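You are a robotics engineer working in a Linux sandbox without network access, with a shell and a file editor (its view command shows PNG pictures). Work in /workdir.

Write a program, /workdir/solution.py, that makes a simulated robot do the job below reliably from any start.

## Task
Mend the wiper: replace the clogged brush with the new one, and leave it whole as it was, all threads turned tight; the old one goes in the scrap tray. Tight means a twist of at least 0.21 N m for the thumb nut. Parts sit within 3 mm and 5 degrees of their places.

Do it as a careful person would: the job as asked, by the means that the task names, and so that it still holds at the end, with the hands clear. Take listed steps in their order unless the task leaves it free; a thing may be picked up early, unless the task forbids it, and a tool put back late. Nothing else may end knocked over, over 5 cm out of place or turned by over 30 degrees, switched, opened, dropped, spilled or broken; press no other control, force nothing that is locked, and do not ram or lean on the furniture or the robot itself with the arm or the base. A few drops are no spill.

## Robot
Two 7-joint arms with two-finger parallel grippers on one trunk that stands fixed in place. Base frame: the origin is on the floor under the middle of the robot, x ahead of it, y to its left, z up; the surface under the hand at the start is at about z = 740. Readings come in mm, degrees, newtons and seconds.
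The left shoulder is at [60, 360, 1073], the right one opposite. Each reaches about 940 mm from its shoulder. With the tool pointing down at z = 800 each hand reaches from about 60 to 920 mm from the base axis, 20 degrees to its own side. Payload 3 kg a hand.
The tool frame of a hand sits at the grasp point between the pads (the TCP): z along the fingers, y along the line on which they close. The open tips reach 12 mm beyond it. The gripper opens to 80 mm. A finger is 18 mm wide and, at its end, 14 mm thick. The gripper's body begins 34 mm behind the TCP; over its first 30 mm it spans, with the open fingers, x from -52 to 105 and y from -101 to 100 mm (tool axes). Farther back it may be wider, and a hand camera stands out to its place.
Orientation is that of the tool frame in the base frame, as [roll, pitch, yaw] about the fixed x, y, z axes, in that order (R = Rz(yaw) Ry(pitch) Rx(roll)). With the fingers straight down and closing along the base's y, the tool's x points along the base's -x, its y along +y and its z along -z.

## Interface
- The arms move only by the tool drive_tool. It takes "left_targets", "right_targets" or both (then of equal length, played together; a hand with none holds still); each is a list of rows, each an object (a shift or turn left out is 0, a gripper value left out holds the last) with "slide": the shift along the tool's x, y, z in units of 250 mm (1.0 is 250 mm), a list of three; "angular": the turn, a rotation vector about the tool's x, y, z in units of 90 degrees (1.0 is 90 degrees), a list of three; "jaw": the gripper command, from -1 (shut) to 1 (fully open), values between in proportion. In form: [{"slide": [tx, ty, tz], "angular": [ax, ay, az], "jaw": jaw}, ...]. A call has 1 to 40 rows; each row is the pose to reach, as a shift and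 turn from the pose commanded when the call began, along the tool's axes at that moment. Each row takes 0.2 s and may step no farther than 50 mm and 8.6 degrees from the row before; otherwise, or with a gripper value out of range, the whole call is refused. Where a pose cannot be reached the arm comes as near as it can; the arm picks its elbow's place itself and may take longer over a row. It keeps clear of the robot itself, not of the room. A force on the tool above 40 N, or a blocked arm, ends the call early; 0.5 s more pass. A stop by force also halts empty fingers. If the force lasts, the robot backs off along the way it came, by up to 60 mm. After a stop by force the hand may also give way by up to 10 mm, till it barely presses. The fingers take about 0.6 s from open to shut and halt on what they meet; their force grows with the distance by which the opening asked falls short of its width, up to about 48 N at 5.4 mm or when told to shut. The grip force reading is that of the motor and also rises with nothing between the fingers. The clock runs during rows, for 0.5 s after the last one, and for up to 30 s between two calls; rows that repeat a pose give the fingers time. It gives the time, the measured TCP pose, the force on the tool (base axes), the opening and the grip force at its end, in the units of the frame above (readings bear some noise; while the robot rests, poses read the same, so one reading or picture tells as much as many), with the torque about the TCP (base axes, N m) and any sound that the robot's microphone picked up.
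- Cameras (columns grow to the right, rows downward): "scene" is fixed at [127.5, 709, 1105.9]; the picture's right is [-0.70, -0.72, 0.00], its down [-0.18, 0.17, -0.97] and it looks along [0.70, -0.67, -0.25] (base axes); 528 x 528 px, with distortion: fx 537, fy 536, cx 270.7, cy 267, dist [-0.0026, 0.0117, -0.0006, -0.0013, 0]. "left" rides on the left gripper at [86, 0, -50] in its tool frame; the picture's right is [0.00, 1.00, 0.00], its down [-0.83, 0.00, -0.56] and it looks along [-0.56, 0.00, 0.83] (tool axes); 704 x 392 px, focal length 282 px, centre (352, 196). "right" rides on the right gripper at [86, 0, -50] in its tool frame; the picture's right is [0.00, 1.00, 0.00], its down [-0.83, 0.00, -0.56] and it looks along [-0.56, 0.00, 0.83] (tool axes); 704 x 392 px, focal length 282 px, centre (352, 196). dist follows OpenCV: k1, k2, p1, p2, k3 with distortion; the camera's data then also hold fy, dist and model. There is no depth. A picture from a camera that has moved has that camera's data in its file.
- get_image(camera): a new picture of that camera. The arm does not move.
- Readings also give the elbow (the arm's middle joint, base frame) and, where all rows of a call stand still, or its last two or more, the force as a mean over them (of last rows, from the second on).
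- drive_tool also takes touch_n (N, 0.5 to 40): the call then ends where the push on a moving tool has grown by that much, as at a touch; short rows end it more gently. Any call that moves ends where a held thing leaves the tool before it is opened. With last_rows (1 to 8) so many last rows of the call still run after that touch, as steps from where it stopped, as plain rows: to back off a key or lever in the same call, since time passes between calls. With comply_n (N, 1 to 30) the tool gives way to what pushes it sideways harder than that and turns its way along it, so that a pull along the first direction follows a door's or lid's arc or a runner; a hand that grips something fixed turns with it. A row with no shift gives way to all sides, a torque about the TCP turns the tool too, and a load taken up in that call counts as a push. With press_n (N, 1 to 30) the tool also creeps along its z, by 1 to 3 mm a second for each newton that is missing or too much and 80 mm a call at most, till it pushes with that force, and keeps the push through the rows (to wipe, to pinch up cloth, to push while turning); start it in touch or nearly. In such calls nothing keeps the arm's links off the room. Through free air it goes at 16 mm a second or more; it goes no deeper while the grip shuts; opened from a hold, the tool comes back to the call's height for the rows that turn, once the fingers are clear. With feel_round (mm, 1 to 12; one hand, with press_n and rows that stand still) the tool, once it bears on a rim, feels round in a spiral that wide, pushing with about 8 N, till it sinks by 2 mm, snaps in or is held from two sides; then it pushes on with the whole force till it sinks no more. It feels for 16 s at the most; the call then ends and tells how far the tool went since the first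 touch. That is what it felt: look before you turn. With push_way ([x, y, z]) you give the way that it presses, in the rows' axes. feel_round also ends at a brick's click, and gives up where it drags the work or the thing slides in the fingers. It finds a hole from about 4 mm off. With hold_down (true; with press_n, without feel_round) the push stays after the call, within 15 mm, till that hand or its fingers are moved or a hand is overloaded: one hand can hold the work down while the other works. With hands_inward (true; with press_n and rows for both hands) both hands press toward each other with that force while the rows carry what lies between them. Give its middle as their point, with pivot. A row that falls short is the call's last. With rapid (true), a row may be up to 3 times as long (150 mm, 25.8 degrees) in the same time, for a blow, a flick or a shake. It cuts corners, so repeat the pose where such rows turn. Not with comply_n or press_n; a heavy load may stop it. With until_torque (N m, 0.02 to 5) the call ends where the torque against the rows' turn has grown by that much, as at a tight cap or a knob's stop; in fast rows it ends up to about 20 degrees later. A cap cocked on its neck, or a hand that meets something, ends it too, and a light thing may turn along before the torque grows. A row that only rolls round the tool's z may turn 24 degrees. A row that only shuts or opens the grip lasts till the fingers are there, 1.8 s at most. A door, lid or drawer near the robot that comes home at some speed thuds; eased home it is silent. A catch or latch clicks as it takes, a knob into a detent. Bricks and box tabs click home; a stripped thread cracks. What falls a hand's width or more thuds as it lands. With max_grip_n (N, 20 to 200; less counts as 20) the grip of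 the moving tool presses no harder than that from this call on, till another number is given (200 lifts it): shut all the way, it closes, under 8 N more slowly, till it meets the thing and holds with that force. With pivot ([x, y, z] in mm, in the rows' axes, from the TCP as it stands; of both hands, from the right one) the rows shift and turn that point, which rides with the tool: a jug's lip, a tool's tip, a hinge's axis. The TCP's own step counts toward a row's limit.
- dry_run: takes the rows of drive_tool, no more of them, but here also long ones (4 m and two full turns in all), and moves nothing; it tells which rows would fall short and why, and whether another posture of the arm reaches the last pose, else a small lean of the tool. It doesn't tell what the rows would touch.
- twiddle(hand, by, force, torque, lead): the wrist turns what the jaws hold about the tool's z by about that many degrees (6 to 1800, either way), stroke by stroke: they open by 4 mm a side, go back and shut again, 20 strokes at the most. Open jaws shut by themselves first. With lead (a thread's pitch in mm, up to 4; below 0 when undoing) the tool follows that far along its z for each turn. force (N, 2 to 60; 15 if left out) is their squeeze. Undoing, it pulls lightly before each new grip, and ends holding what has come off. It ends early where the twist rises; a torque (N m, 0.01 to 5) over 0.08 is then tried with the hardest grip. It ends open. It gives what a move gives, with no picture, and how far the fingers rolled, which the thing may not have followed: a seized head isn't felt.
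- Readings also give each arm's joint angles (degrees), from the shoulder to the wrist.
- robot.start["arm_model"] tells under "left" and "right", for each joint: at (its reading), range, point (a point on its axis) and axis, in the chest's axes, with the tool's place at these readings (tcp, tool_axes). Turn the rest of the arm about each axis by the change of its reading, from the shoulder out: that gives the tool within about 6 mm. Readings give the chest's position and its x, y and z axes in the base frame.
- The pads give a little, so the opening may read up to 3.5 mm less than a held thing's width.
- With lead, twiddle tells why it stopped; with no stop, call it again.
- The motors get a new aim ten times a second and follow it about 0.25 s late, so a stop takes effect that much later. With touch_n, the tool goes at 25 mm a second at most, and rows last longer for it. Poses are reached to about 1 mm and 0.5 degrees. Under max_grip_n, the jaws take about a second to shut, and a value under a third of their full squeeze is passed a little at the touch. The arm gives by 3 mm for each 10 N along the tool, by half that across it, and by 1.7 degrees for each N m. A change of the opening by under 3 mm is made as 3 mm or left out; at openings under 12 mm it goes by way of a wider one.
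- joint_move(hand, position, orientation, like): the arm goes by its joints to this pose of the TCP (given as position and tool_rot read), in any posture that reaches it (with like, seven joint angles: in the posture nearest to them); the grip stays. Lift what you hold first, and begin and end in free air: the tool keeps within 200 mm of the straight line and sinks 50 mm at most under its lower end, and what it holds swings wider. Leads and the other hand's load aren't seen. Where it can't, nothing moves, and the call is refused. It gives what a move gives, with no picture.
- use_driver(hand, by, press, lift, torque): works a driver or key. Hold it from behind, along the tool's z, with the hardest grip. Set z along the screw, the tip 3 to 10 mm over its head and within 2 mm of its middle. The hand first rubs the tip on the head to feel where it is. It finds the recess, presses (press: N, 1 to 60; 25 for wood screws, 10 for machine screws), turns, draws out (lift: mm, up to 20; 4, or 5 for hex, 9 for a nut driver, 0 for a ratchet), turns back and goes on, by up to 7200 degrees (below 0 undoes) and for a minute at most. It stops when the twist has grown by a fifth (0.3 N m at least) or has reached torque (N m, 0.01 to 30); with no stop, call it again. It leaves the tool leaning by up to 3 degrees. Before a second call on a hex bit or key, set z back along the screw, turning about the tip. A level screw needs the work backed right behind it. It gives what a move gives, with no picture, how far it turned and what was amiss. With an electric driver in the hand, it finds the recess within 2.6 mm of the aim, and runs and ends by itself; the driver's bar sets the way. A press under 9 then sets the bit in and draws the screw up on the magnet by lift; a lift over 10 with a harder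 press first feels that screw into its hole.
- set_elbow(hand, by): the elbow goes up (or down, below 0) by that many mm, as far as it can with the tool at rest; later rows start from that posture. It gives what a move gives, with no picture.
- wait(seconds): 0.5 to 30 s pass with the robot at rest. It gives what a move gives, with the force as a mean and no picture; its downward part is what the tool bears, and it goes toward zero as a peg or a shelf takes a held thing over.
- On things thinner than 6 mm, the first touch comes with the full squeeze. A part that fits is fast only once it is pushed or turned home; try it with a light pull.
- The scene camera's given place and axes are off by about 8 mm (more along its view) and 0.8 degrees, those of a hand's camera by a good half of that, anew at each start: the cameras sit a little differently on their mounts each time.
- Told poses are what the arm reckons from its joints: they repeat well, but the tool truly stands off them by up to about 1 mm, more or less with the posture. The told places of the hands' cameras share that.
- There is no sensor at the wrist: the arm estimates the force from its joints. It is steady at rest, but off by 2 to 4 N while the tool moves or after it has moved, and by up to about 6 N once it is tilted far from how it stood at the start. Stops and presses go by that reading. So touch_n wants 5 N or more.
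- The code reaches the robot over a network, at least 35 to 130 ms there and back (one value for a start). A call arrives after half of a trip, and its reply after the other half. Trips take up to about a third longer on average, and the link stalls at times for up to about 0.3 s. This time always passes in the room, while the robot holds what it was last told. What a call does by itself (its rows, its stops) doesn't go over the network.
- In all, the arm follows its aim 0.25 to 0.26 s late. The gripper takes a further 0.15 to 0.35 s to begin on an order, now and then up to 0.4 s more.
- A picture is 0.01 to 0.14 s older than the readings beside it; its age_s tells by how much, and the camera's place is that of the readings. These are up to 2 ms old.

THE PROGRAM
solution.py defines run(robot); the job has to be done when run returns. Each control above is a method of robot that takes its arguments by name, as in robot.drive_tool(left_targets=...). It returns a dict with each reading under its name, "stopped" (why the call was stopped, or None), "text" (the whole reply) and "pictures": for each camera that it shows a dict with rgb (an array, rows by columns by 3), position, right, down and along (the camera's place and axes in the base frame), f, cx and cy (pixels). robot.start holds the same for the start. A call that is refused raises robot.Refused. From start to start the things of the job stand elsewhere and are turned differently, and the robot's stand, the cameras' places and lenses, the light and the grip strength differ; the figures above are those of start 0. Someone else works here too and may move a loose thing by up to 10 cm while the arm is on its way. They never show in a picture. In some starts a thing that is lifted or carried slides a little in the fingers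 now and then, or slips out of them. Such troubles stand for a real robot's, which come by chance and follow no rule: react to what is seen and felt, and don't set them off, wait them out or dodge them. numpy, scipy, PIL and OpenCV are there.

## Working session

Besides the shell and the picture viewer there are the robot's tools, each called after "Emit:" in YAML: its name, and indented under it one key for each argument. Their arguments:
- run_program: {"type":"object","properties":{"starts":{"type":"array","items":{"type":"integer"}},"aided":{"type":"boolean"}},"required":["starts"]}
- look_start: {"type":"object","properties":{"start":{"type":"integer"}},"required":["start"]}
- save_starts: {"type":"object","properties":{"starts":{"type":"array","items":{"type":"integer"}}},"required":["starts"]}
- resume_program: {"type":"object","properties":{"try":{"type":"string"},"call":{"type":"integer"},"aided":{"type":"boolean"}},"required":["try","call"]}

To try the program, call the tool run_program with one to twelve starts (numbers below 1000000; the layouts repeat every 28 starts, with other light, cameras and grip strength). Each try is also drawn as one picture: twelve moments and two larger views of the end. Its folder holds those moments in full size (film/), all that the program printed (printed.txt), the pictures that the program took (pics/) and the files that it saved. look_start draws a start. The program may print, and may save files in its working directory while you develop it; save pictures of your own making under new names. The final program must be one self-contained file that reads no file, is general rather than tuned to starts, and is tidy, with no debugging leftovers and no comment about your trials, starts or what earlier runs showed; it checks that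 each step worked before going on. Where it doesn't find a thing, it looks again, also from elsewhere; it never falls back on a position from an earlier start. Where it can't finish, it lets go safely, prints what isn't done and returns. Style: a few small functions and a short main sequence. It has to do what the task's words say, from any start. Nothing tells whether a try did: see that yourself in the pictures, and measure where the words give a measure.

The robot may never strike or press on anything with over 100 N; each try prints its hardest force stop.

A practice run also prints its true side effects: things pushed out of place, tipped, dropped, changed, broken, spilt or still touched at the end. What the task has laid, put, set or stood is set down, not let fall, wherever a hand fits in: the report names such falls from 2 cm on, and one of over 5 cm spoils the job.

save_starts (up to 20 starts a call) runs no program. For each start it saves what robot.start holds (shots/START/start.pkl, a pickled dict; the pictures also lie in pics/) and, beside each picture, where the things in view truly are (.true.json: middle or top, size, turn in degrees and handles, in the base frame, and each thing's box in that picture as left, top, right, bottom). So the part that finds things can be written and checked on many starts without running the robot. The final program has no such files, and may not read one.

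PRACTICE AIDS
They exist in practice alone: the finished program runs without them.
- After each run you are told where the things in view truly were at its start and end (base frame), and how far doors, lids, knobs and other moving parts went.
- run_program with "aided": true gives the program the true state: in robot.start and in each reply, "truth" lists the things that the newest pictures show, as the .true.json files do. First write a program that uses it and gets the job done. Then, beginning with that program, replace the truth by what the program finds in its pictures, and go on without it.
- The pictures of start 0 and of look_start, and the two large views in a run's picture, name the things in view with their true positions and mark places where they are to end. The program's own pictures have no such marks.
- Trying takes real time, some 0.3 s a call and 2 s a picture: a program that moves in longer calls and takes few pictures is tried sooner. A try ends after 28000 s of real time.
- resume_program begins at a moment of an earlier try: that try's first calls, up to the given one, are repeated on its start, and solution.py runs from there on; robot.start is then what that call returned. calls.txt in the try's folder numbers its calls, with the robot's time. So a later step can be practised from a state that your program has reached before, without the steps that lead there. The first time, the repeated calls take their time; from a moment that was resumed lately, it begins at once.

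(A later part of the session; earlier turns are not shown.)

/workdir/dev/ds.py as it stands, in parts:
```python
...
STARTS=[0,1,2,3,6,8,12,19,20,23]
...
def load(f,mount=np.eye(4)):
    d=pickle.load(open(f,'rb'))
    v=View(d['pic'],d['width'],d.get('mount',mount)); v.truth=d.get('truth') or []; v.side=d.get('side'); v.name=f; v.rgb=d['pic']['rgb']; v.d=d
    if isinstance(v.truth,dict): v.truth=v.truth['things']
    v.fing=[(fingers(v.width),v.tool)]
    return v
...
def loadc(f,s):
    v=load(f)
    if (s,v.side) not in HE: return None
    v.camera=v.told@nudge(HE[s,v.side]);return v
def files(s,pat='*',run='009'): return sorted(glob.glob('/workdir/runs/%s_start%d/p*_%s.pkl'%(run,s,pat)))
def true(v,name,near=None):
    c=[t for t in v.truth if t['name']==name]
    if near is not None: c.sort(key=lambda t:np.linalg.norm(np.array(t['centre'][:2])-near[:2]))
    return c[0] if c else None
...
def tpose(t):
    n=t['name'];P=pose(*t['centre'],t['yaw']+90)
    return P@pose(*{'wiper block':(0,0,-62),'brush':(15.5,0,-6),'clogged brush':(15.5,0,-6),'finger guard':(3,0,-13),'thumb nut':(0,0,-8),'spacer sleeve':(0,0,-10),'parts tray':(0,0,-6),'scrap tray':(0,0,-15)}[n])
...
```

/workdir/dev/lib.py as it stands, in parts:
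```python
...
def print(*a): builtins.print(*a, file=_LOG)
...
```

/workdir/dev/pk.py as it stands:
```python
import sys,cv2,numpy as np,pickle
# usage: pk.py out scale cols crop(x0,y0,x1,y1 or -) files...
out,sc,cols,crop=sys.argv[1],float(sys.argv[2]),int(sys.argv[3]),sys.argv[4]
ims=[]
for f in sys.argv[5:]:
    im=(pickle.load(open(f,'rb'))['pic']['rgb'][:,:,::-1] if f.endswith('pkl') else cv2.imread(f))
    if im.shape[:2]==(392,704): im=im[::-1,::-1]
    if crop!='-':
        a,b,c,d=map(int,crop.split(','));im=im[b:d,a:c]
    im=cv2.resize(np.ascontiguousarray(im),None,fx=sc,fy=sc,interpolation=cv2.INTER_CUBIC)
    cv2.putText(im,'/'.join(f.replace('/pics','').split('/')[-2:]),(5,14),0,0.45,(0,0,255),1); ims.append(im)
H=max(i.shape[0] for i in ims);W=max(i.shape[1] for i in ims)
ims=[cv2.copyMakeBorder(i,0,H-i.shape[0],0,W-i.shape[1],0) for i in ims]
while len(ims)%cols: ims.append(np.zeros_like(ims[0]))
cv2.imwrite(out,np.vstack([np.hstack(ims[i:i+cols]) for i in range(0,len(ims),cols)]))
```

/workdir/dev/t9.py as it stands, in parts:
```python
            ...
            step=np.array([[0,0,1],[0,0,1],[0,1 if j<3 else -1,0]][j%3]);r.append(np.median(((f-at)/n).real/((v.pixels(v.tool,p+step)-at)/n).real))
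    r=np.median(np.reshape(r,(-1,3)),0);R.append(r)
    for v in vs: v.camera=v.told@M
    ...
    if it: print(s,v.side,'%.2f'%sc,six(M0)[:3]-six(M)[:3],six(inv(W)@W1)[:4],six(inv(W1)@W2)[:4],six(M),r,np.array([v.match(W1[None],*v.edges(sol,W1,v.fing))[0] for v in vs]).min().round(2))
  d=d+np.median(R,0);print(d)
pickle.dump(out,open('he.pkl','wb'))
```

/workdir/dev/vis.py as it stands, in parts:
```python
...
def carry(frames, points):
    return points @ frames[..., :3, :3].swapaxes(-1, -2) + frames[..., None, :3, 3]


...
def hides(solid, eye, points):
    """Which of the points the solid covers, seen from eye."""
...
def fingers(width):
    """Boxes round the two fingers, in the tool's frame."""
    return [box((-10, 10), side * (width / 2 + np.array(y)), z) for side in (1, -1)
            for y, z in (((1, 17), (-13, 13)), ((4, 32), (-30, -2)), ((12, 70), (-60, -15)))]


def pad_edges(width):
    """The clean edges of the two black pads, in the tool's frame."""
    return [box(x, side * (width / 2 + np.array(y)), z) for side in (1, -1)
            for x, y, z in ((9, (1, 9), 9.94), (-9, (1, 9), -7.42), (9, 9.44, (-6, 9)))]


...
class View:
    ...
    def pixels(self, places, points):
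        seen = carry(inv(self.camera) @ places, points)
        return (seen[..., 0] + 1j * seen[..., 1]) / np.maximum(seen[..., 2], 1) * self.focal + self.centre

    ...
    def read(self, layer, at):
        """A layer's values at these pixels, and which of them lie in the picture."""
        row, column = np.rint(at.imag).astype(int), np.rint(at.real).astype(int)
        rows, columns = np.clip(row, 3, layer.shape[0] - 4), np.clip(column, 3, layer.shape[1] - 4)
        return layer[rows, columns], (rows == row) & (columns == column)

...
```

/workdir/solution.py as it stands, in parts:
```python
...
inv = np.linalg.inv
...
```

```bash
cd /workdir/dev; export OMP_NUM_THREADS=1 OPENBLAS_NUM_THREADS=1; sed -i 's/r=np.median(np.reshape(r,(-1,3)),0)/r=np.nanmedian(np.reshape(r,(-1,3)),0)/; s/d=d+np.median(R,0)/d=d+np.nanmedian(R,0)/' t9.py; time python t9.py 2>&1 | grep -v -i warn | tail -30
```

```text
  return _methods._mean(a, axis=axis, dtype=dtype,
  ret = ret.dtype.type(ret / rcount)
  r=np.nanmedian(np.reshape(r,(-1,3)),0);R.append(r)
[ 9.99 -5.05  9.45]
0 left 0.87 [ 0.97  0.88 -0.36] [-0.06  0.12 -0.17  0.18] [-0.05 -0.04 -0.06 -0.18] [ 3.42  1.73  8.99 -0.2   0.44 -0.56] [0.07 0.06 0.1 ] 0.66
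0 right 0.86 [-1.31 -0.1  -0.03] [0.45 0.27 0.86 0.05] [ 0.    0.02 -0.09 -0.01] [ 1.25  3.61 -4.28  0.28 -0.52  0.06] [ 0.07  0.16 -0.  ] 0.66
1 left 0.82 [ 0.03 -0.29  0.36] [-0.35 -0.12 -0.95  0.01] [-0.04  0.03 -0.45 -0.03] [-0.96 -2.88 -7.38 -0.39 -0.16  0.07] [0.52 0.55 0.03] 0.62
1 right 0.79 [-1.23 -0.28  0.43] [ 0.22  0.16 -0.62 -0.46] [ 0.11 -0.01  0.78 -0.09] [-2.03 -4.72 -1.37 -0.08 -0.73  0.05] [-1.1  -1.11 -0.18] 0.63
2 left 0.84 [-0.09  1.16 -0.23] [ 0.03  0.03 -0.57  0.08] [ 0.06 -0.03  0.77 -0.07] [-6.28 -0.21 -4.   -0.06 -0.14 -0.67] [-1.03 -1.01  0.11] 0.66
2 right 0.83 [-0.3   0.47 -0.11] [1.02 0.56 0.45 0.13] [-0.05 -0.   -0.01 -0.01] [-2.25  4.16 -8.4   0.02 -0.14 -0.26] [-0.09  0.1   0.23] 0.6
3 left 0.86 [-0.56  0.15 -0.02] [ 0.21  0.56 -0.71  0.05] [0.   0.05 0.1  0.03] [ 0.97  2.63 -0.17  0.21 -0.15 -0.08] [-0.22 -0.07  0.  ] 0.64
3 right 0.86 [-0.39  0.16 -0.1 ] [0.13 0.04 0.03 0.1 ] [ 0.05  0.03  0.25 -0.05] [ 0.95  0.19 -3.89  0.36  0.01 -0.07] [-0.42 -0.29 -0.09] 0.6
6 left 0.86 [ 0.45  0.1  -0.28] [ 0.14  0.59 -0.72  0.57] [-0.03  0.08 -0.43  0.14] [ 2.7  -3.04  1.01  0.15  0.36 -0.01] [ 0.59  0.49 -0.05] 0.68
6 right 0.85 [-1.28  0.26 -0.15] [ 0.19 -0.2   0.02 -0.25] [-0.15 -0.02 -0.82 -0.05] [ 2.22 -0.45 -9.05  0.63 -0.29 -0.19] [1.19 1.08 0.21] 0.67
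8 left 0.81 [-0.53  0.47 -0.15] [ 0.39 -0.    0.02 -0.26] [-0.07 -0.07 -0.47 -0.08] [ 0.62 -7.22  1.45  0.54  0.05 -0.45] [0.69 0.36 0.01] 0.66
8 right 0.85 [-0.17 -0.23  0.01] [ 0.37  0.18 -1.18  0.09] [-0.03 -0.02 -0.63 -0.  ] [-2.16  1.35 -4.28  0.1  -0.03  0.11] [ 0.74  0.98 -0.02] 0.67
12 left 0.84 [ 1.34  0.61 -0.08] [-0.66 -0.31 -0.71  0.31] [-0.02 -0.04 -0.01  0.06] [ 1.72 -1.05 -5.1  -0.39  0.43 -0.32] [-0.01 -0.05  0.16] 0.67
12 right 0.85 [-1.06  0.08  0.19] [-0.56 -2.42 -1.8  -0.86] [ 0.88  0.34  2.87 -0.09] [-3.77  4.51 -4.99  0.24 -0.45 -0.08] [-0.06  0.03 -1.09] 0.46
19 left 0.87 [-0.7   0.69 -1.57] [ 0.75  0.14 -1.39 -0.56] [-0.11  0.08 -1.56  0.13] [ 0.51 -3.22  6.73  0.51 -0.19 -0.16] [ 0.09   nan -0.39] 0.66
19 right 0.87 [-0.28  0.17 -0.08] [-0.51  0.57  0.08 -0.09] [0.09 0.08 0.57 0.  ] [ 1.49 -2.38  3.69  0.32  0.15 -0.19] [-0.67 -0.87 -0.1 ] 0.67
20 right 0.85 [ 0.15  0.87 -0.3 ] [ 0.24  0.27 -0.32 -0.1 ] [ 0.03  0.01  0.4  -0.07] [-0.87  5.22 -2.83  0.08  0.13 -0.54] [-0.55 -0.41 -0.02] 0.67
23 left 0.82 [-0.03  0.01 -0.31] [ 0.03 -0.21 -0.8  -0.03] [ 0.02 -0.01  0.2  -0.18] [-0.11 -0.81 -1.44  0.65  0.36  0.21] [-0.31 -0.29  0.03] 0.64
23 right 0.84 [ 0.24  0.62 -0.26] [0.19 0.42 0.02 0.28] [0.04 0.02 0.41 0.01] [-4.69  0.46 -2.44  0.04  0.15 -0.38] [-0.67 -0.57 -0.07] 0.68
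[ 9.94 -5.07  9.45]
real	0m54.806s
user	0m53.239s
sys	0m1.195s
```

View /workdir/start0/pics/000_left.png

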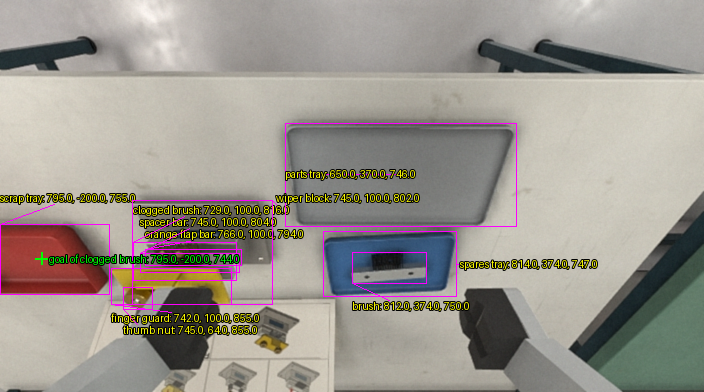

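```bash
cd /workdir; ls runs/009_start1/ | tr '\n' ' '; python dev/pk.py /tmp/a.png 1 2 - runs/009_start12/p*_cal.pkl
```

```text
calls.txt film film.png log.txt p001_cal.pkl p002_cal.pkl p003_cal.pkl p004_cal.pkl p005_cal.pkl p006_nut_over.pkl p007_nut_grip.pkl p008_nut_grip.pkl p009_nut_held.pkl p010_nut_held2.pkl p011_nut_put.pkl p012_nut_over.pkl p013_nut_grip.pkl p014_nut_grip.pkl p015_nut_held.pkl p016_nut_held2.pkl p017_nut_put.pkl p018_guard_over.pkl p019_guard_grip.pkl p020_guard_held.pkl p021_guard_held2.pkl p022_guard_put.pkl p023_sleeve_over.pkl p024_sleeve_grip.pkl p025_sleeve_held.pkl p026_sleeve_held2.pkl p027_sleeve_put.pkl p028_sleeve_over.pkl p029_sleeve_grip.pkl p030_sleeve_held.pkl p031_sleeve_held2.pkl p032_sleeve_put.pkl p033_cal.pkl p034_cal.pkl p035_cal.pkl p036_cal.pkl p037_cal.pkl p038_old_over.pkl p039_old_grip.pkl p040_old_held.pkl p041_old_held2.pkl p042_old_put.pkl p043_new_over.pkl p044_new_grip.pkl p045_new_held.pkl p046_new_hover.pkl p047_new_in.pkl p048_new_done.pkl p049_sleeve_look.pkl p050_sleeve_pick.pkl p051_sleeve_held3.pkl p052_sleeve_hover.pkl p053_sleeve_in.pkl p054_sleeve_done.pkl p055_sleeve_look.pkl p056_sleeve_pick.pkl p057_sleeve_held3.pkl p058_sleeve_hover.pkl p059_sleeve_in.pkl p060_sleeve_done.pkl p061_guard_look.pkl p062_guard_pick.pkl p063_guard_held3.pkl p064_guard_hover.pkl p065_guard_in.pkl p066_guard_done.pkl p067_nut_look.pkl p068_nut_pick.pkl p069_nut_held3.pkl p070_nut_hover.pkl p071_nut_in.pkl p072_nut_turn.pkl p073_nut_turn.pkl p074_nut_turn.pkl p075_nut_turn.pkl p076_nut_turn.pkl p077_nut_tight.pkl p078_nut_done.pkl p079_nut_look.pkl p080_nut_pick.pkl p081_nut_held3.pkl p082_nut_hover.pkl p083_nut_in.pkl p084_nut_turn.pkl p085_nut_turn.pkl p086_nut_turn.pkl p087_nut_turn.pkl p088_nut_turn.pkl p089_nut_tight.pkl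 p090_nut_done.pkl pics printed.txt solution.py 
```

View /tmp/a.png

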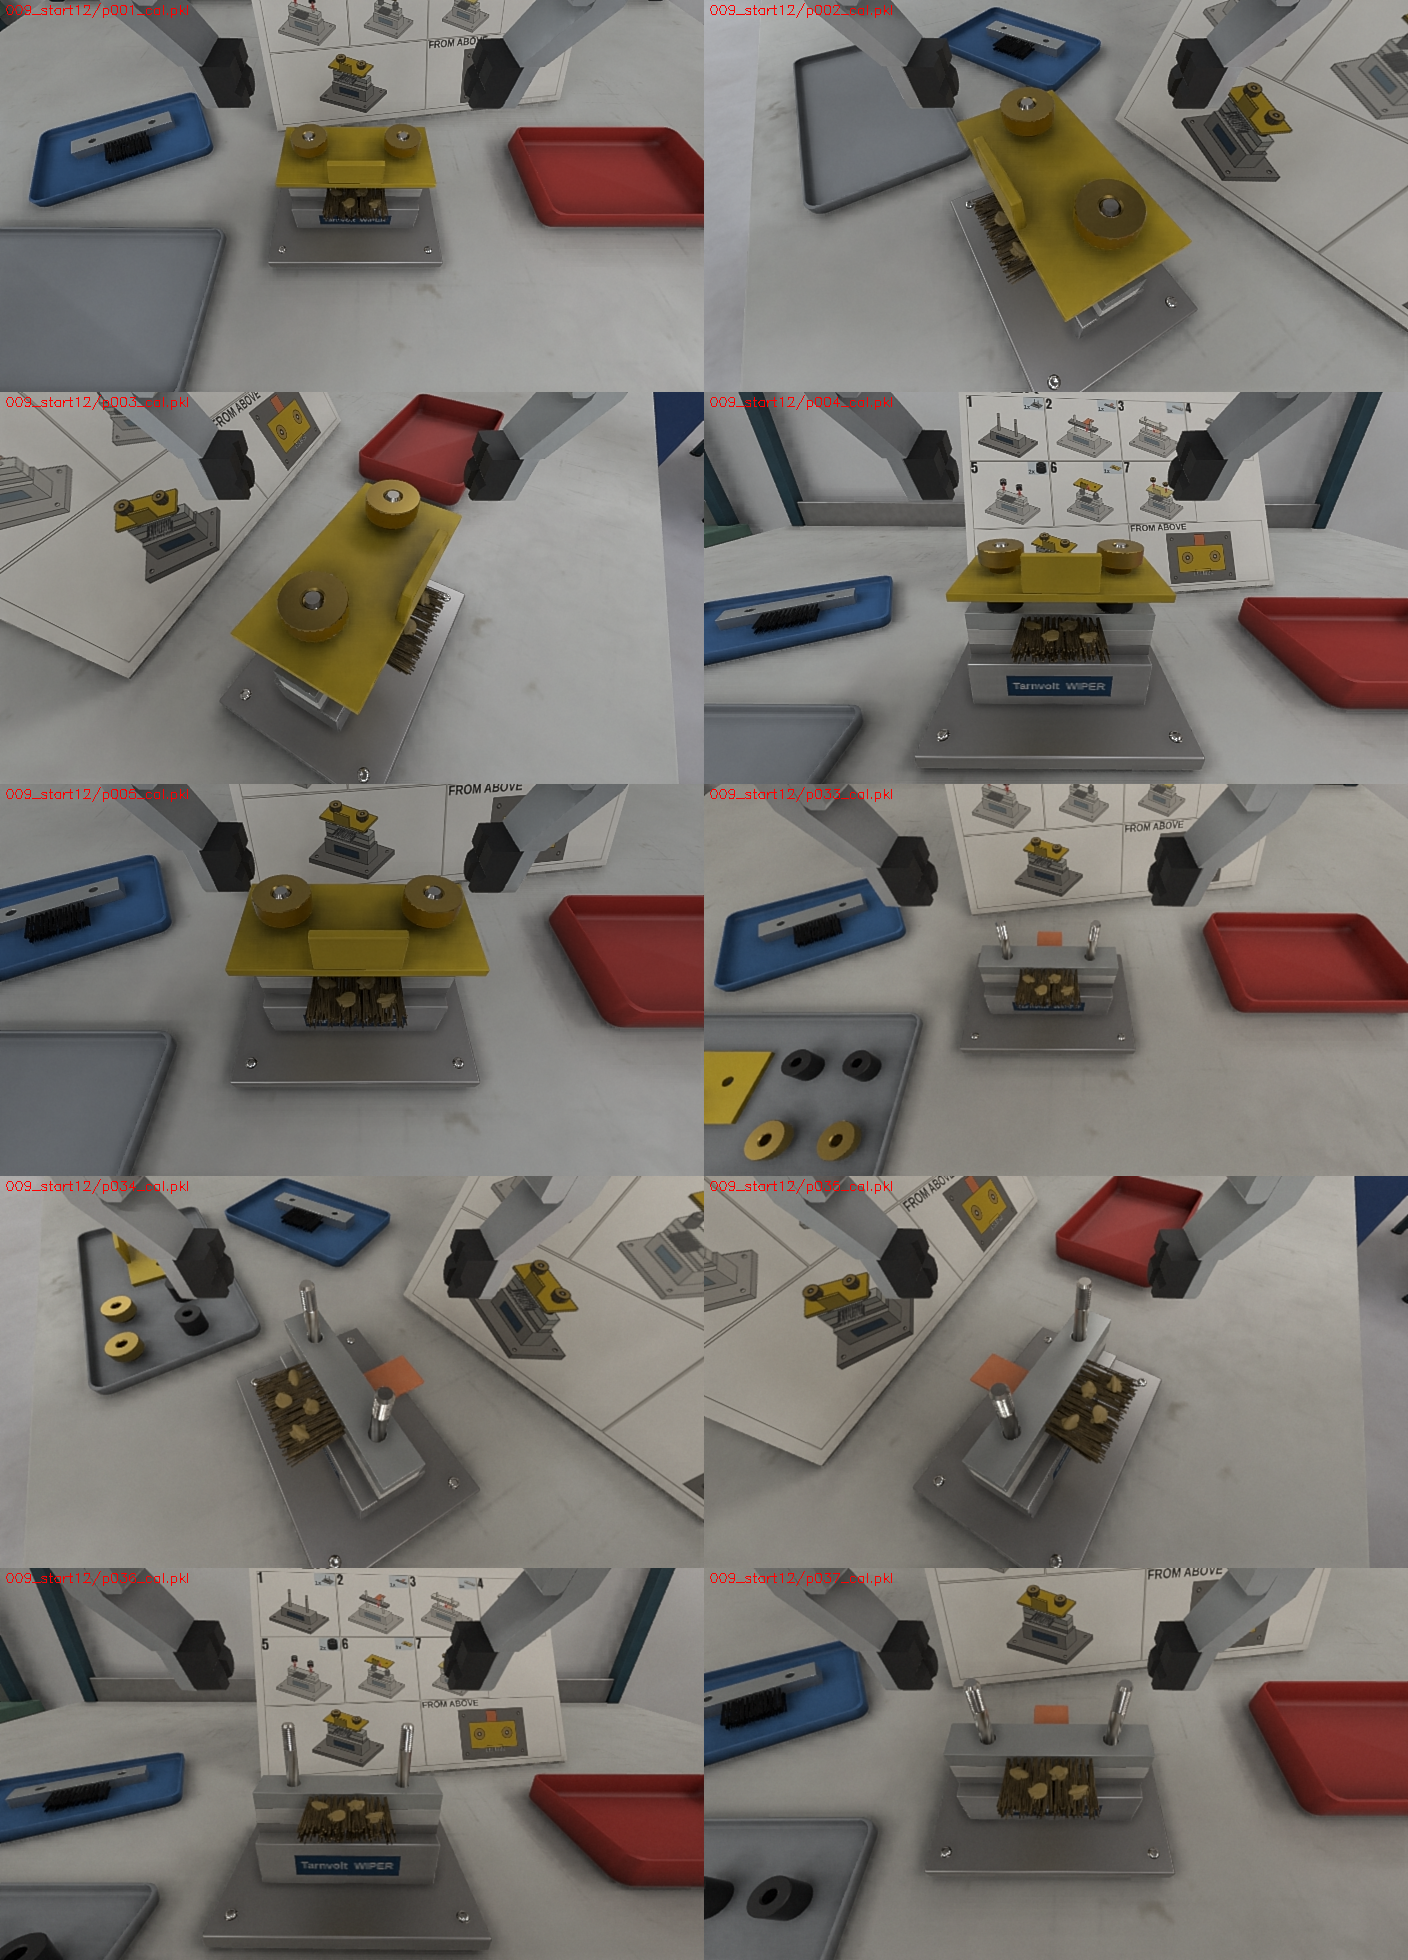

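```bash
cd /workdir/dev; export OMP_NUM_THREADS=1 OPENBLAS_NUM_THREADS=1; sed -i 's/(9, (1, 9), 9.94), (-9, (1, 9), -7.42), (9, 9.44, (-6, 9))/(9, (1, 9), 9.95), (-9, (1, 9), -5.05), (9, 9.45, (-5, 9))/' vis.py
cat > /tmp/q.py <<'E'
from ds import *
import os,json
for s in range(28):
    if not os.path.exists('/workdir/shots/%d/start.pkl'%s): continue
    T={}
    for side in ('left','right','scene'):
        J=json.load(open('/workdir/shots/%d/pics/000_%s.true.json'%(s,side))); J=J['things'] if isinstance(J,dict) else J
        for t in J: T[t['name']]=t
    if s==0:
        for n,t in T.items(): print(n,{k:v for k,v in t.items() if k not in('box','name')})
    y0=T['wiper block']['centre'][1]
    f=lambda n:(np.array(T[n]['centre'][:2])-[0,y0]).round().tolist()+[round(T[n]['yaw'])] if n in T else None
    print(s,y0,T['wiper block']['yaw'],f('brush'),f('spares tray'),[ (n,f(n)) for n in T if 'leaf' in n or 'sheet' in n or 'card' in n])
E
PYTHONPATH=. python /tmp/q.py
```

```text
Traceback (most recent call last):
  File "/tmp/q.py", line 1, in <module>
    from ds import *
  File "/workdir/dev/ds.py", line 1, in <module>
    import pickle, glob, numpy as np, cv2
ModuleNotFoundError: No module named 'cv2'
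```

```bash
cd /workdir/dev; export OMP_NUM_THREADS=1 OPENBLAS_NUM_THREADS=1; echo $PYTHONPATH; cp /tmp/q.py q1.py; python q1.py
```

```text
orange flap bar {'centre': [766.0, 100.0, 794.0], 'size': [120.0, 67.0, 8.0], 'yaw': -90.0, 'tilt': 0, 'foot_top_z': [790.0, 798.0]}
spacer bar {'centre': [745.0, 100.0, 804.0], 'size': [120.0, 24.0, 12.0], 'yaw': -90.0, 'tilt': 0, 'foot_top_z': [798.0, 810.0]}
brush {'centre': [812.0, 374.0, 750.0], 'size': [120.0, 55.0, 12.0], 'yaw': -83.0, 'tilt': 0, 'foot_top_z': [744.0, 756.0]}
spacer sleeve {'centre': [745.0, 64.0, 832.0], 'size': [24.0, 24.0, 20.0], 'yaw': -90.0, 'tilt': 0, 'foot_top_z': [822.0, 842.0]}
finger guard {'centre': [742.0, 100.0, 855.0], 'size': [120.0, 62.0, 26.0], 'yaw': -90.0, 'tilt': 0, 'foot_top_z': [842.0, 868.0]}
thumb nut {'centre': [745.0, 64.0, 855.0], 'size': [28.0, 28.0, 16.0], 'yaw': -90.0, 'tilt': 0, 'foot_top_z': [847.0, 863.0]}
clogged brush {'centre': [729.0, 100.0, 816.0], 'size': [120.0, 55.0, 12.0], 'yaw': -90.0, 'tilt': 0, 'foot_top_z': [810.0, 822.0]}
scrap {'top': [795.0, -200.0, 744.0], 'size': [194.0, 124.0], 'yaw': -90.0}
parts tray {'centre': [650.0, 370.0, 746.0], 'size': [270.0, 150.0, 12.0], 'yaw': -90.0, 'tilt': 0, 'foot_top_z': [740.0, 752.0]}
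scrap tray {'centre': [795.0, -200.0, 755.0], 'size': [200.0, 130.0, 30.0], 'yaw': -90.0, 'tilt': 0, 'foot_top_z': [740.0, 770.0]}
wiper block {'centre': [745.0, 100.0, 802.0], 'size': [170.0, 120.0, 124.0], 'yaw': -90.0, 'tilt': 0, 'foot_top_z': [740.0, 864.0]}
spares tray {'centre': [814.0, 374.0, 747.0], 'size': [200.0, 130.0, 14.0], 'yaw': -86.0, 'tilt': 0, 'foot_top_z': [740.0, 754.0]}
0 100.0 -90.0 [812.0, 274.0, -83] [814.0, 274.0, -86] []
1 50.0 -90.0 [832.0, 313.0, -100] [833.0, 313.0, -103] []
2 0.0 -90.0 [824.0, 265.0, -88] [825.0, 266.0, -91] []
3 0.0 -90.0 [810.0, 243.0, -84] [811.0, 244.0, -87] []Traceback (most recent call last):
  File "/workdir/dev/q1.py", line 11, in <module>
    y0=T['wiper block']['centre'][1]
       ~^^^^^^^^^^^^^^^
KeyError: 'wiper block'
```

```bash
cd /workdir/dev; export OMP_NUM_THREADS=1 OPENBLAS_NUM_THREADS=1; sed -i "s/^    y0=T/    if 'wiper block' not in T: print(s,list(T)); continue\n    y0=T/; s/if s==0:/if s==99:/" q1.py; python q1.py; cd ..; python dev/pk.py /tmp/a.png 0.8 3 - runs/009_start{0,1,2,3,6,8,12,19,20,23}/p*new_over.pkl 2>&1 | tail -1; ls runs/009_start*/p*new_over.pkl
```

```text
0 100.0 -90.0 [812.0, 274.0, -83] [814.0, 274.0, -86] []
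1 50.0 -90.0 [832.0, 313.0, -100] [833.0, 313.0, -103] []
2 0.0 -90.0 [824.0, 265.0, -88] [825.0, 266.0, -91] []
3 0.0 -90.0 [810.0, 243.0, -84] [811.0, 244.0, -87] []
4 ['orange flap bar', 'spacer bar', 'brush', 'finger guard', 'thumb nut', 'clogged brush', 'scrap', 'scrap tray', 'parts tray']
6 -50.0 -90.0 [861.0, 264.0, -63] [862.0, 265.0, -66] []
8 100.0 -90.0 [866.0, 273.0, -108] [868.0, 274.0, -111] []
9 ['orange flap bar', 'spacer bar', 'brush', 'finger guard', 'thumb nut', 'clogged brush', 'scrap', 'parts tray', 'scrap tray']
11 0.0 -90.0 [835.0, 216.0, -92] [836.0, 217.0, -95] []
12 0.0 -90.0 [852.0, 299.0, -60] None []
13 0.0 -90.0 [858.0, 256.0, -80] [859.0, 257.0, -83] []
14 0.0 -90.0 [824.0, 234.0, -86] None []
15 -50.0 -90.0 [823.0, 219.0, -82] [824.0, 220.0, -85] []
16 50.0 -90.0 [840.0, 268.0, -81] None []
17 ['orange flap bar', 'spacer bar', 'brush', 'finger guard', 'thumb nut', 'clogged brush', 'scrap', 'parts tray', 'scrap tray']
18 50.0 -90.0 [822.0, 319.0, -76] [824.0, 320.0, -79] []
19 -50.0 -90.0 [849.0, 248.0, -80] [850.0, 249.0, -83] []
20 -100.0 -90.0 [824.0, 282.0, -78] [826.0, 283.0, -81] []
21 0.0 -90.0 [823.0, 300.0, -89] [824.0, 301.0, -92] []
22 100.0 -90.0 [849.0, 305.0, -69] [850.0, 306.0, -72] []
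23 0.0 -90.0 [896.0, 259.0, -98] None []
24 0.0 -90.0 [821.0, 261.0, -92] [823.0, 262.0, -95] []
25 0.0 -90.0 [823.0, 279.0, -95] [824.0, 279.0, -98] []
27 0.0 -90.0 [843.0, 272.0, -84] [845.0, 273.0, -87] []
FileNotFoundError: [Errno 2] No such file or directory: 'runs/009_start2/p*new_over.pkl'
runs/009_start0/p048_new_over.pkl
runs/009_start1/p043_new_over.pkl
runs/009_start12/p043_new_over.pkl
runs/009_start19/p043_new_over.pkl
runs/009_start23/p043_new_over.pkl
runs/009_start3/p043_new_over.pkl
runs/009_start6/p043_new_over.pkl
runs/009_start8/p043_new_over.pkl
```

```bash
cd /workdir; python dev/pk.py /tmp/a.png 0.75 3 - runs/009_start{0,1,8,19,23,12}/p*new_over.pkl runs/009_start{23,8,19}/p001_cal.pkl runs/009_start{1,6}/p*{sleeve,nut,guard}_look.pkl
```

```text
(no output)
```

View /tmp/a.png

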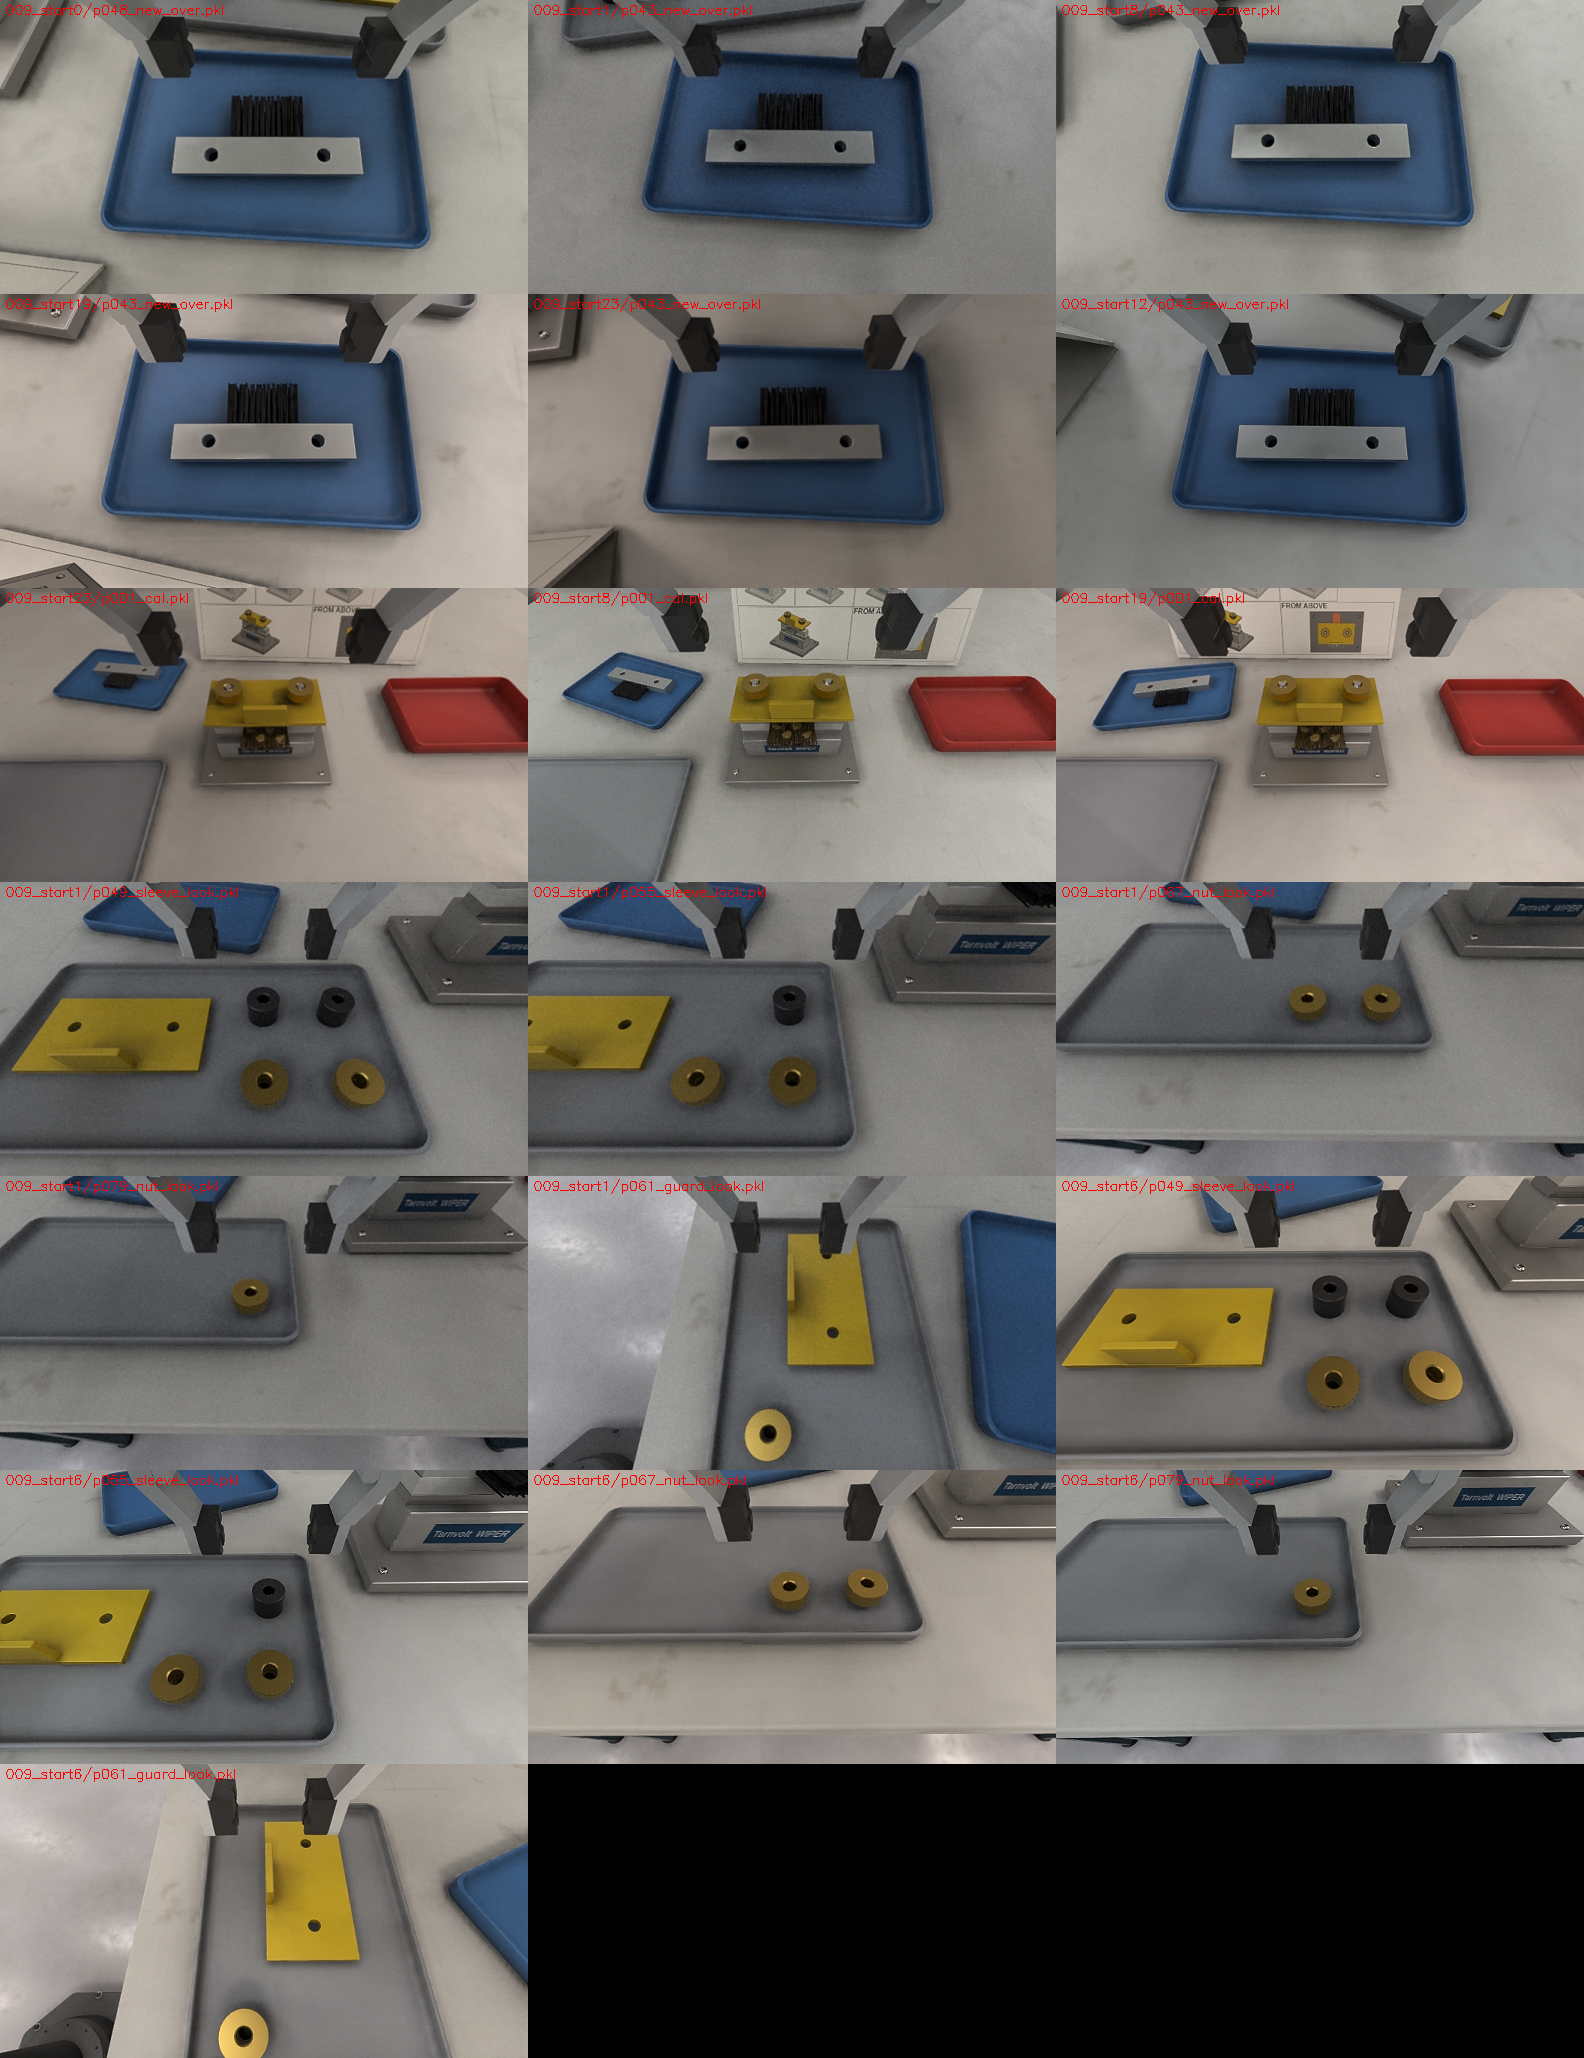

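```bash
cd /workdir/dev; export OMP_NUM_THREADS=1 OPENBLAS_NUM_THREADS=1
cat > q2.py <<'E'
from ds import *
import os,collections
M={'thumb nut':[(9.5,0,16),(-9.5,0,16),(0,9.5,16),(0,-9.5,16)],'spacer sleeve':[(8,0,20),(-8,0,20),(0,8,20),(0,-8,20)],'finger guard':[(0,0,4.5),(10,15,4.5),(10,-15,4.5)],
'brush':[(-28,0,11),(-28,12,11),(-28,-12,11)],'clogged brush':[(-28,0,11),(-28,12,11),(-28,-12,11)],'scrap tray':[(0,60,4),(0,-60,4)],'parts tray':[(55,0,4),(55,100,4)]}
R=collections.defaultdict(list)
for s in STARTS:
    fs=files(s,'cal')+files(s,'*look')+files(s,'new_over')+files(s,'old_put')+files(s,'old_over')
    for f in fs:
        v=loadc(f,s)
        if v is None: continue
        for t in v.truth:
            n=t['name']
            if n not in M: continue
            P=tpose(t)
            if P[2,3]>760 and n in('spacer sleeve',): continue
            if n=='clogged brush' and any(u['name']=='finger guard' and u['centre'][2]>800 for u in v.truth): continue
            pts=np.array(M[n],float);eye=v.camera[:3,3]
            hid=np.any([hides(so,carry(inv(v.tool),eye),carry(inv(v.tool)@P,pts)) for so in fingers(v.width)],0)
            c,ins=v.read(v.tint,v.pixels(P,pts))
            R[n]+=list(c[ins&~hid])
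for n,c in R.items():
    c=np.array(c);q=[1,5,25,50,75,95,99]
    print(n,len(c));print('  max',np.percentile(c.max(1),q),' b/r',np.percentile(c[:,2]/c[:,0],q),' g/r',np.percentile(c[:,1]/c[:,0],q))
E
python q2.py
```

```text
brush 265
  max [0.1  0.11 0.13 0.16 0.19 0.22 0.26]  b/r [0.95 0.98 1.02 1.07 1.1  1.15 1.3 ]  g/r [0.93 0.96 0.99 1.03 1.06 1.09 1.14]
finger guard 231
  max [0.58 0.65 0.79 0.89 1.   1.46 1.59]  b/r [0.2  0.22 0.24 0.25 0.29 0.43 0.49]  g/r [0.83 0.84 0.85 0.86 0.89 0.91 0.93]
thumb nut 710
  max [0.5  0.54 0.75 0.82 1.06 1.48 1.69]  b/r [0.37 0.39 0.42 0.45 0.51 0.71 0.89]  g/r [0.8  0.82 0.84 0.86 0.89 0.94 1.  ]
parts tray 55
  max [0.77 0.83 0.88 0.93 1.03 1.15 1.18]  b/r [1.02 1.04 1.08 1.12 1.14 1.16 1.19]  g/r [1.   1.01 1.03 1.05 1.06 1.08 1.1 ]
scrap tray 139
  max [0.71 0.82 0.95 1.   1.06 1.16 1.24]  b/r [0.32 0.33 0.36 0.38 0.46 0.92 1.04]  g/r [0.35 0.36 0.38 0.41 0.47 0.9  1.02]
spacer sleeve 231
  max [0.14 0.25 0.31 0.36 0.45 0.57 0.81]  b/r [0.97 0.99 1.06 1.09 1.11 1.13 1.15]  g/r [0.95 0.97 1.02 1.03 1.05 1.07 1.09]
clogged brush 156
  max [0.25 0.27 0.32 0.36 0.42 0.61 0.86]  b/r [0.41 0.45 0.51 0.54 0.58 0.61 0.69]  g/r [0.8  0.81 0.83 0.84 0.86 0.89 0.9 ]
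```

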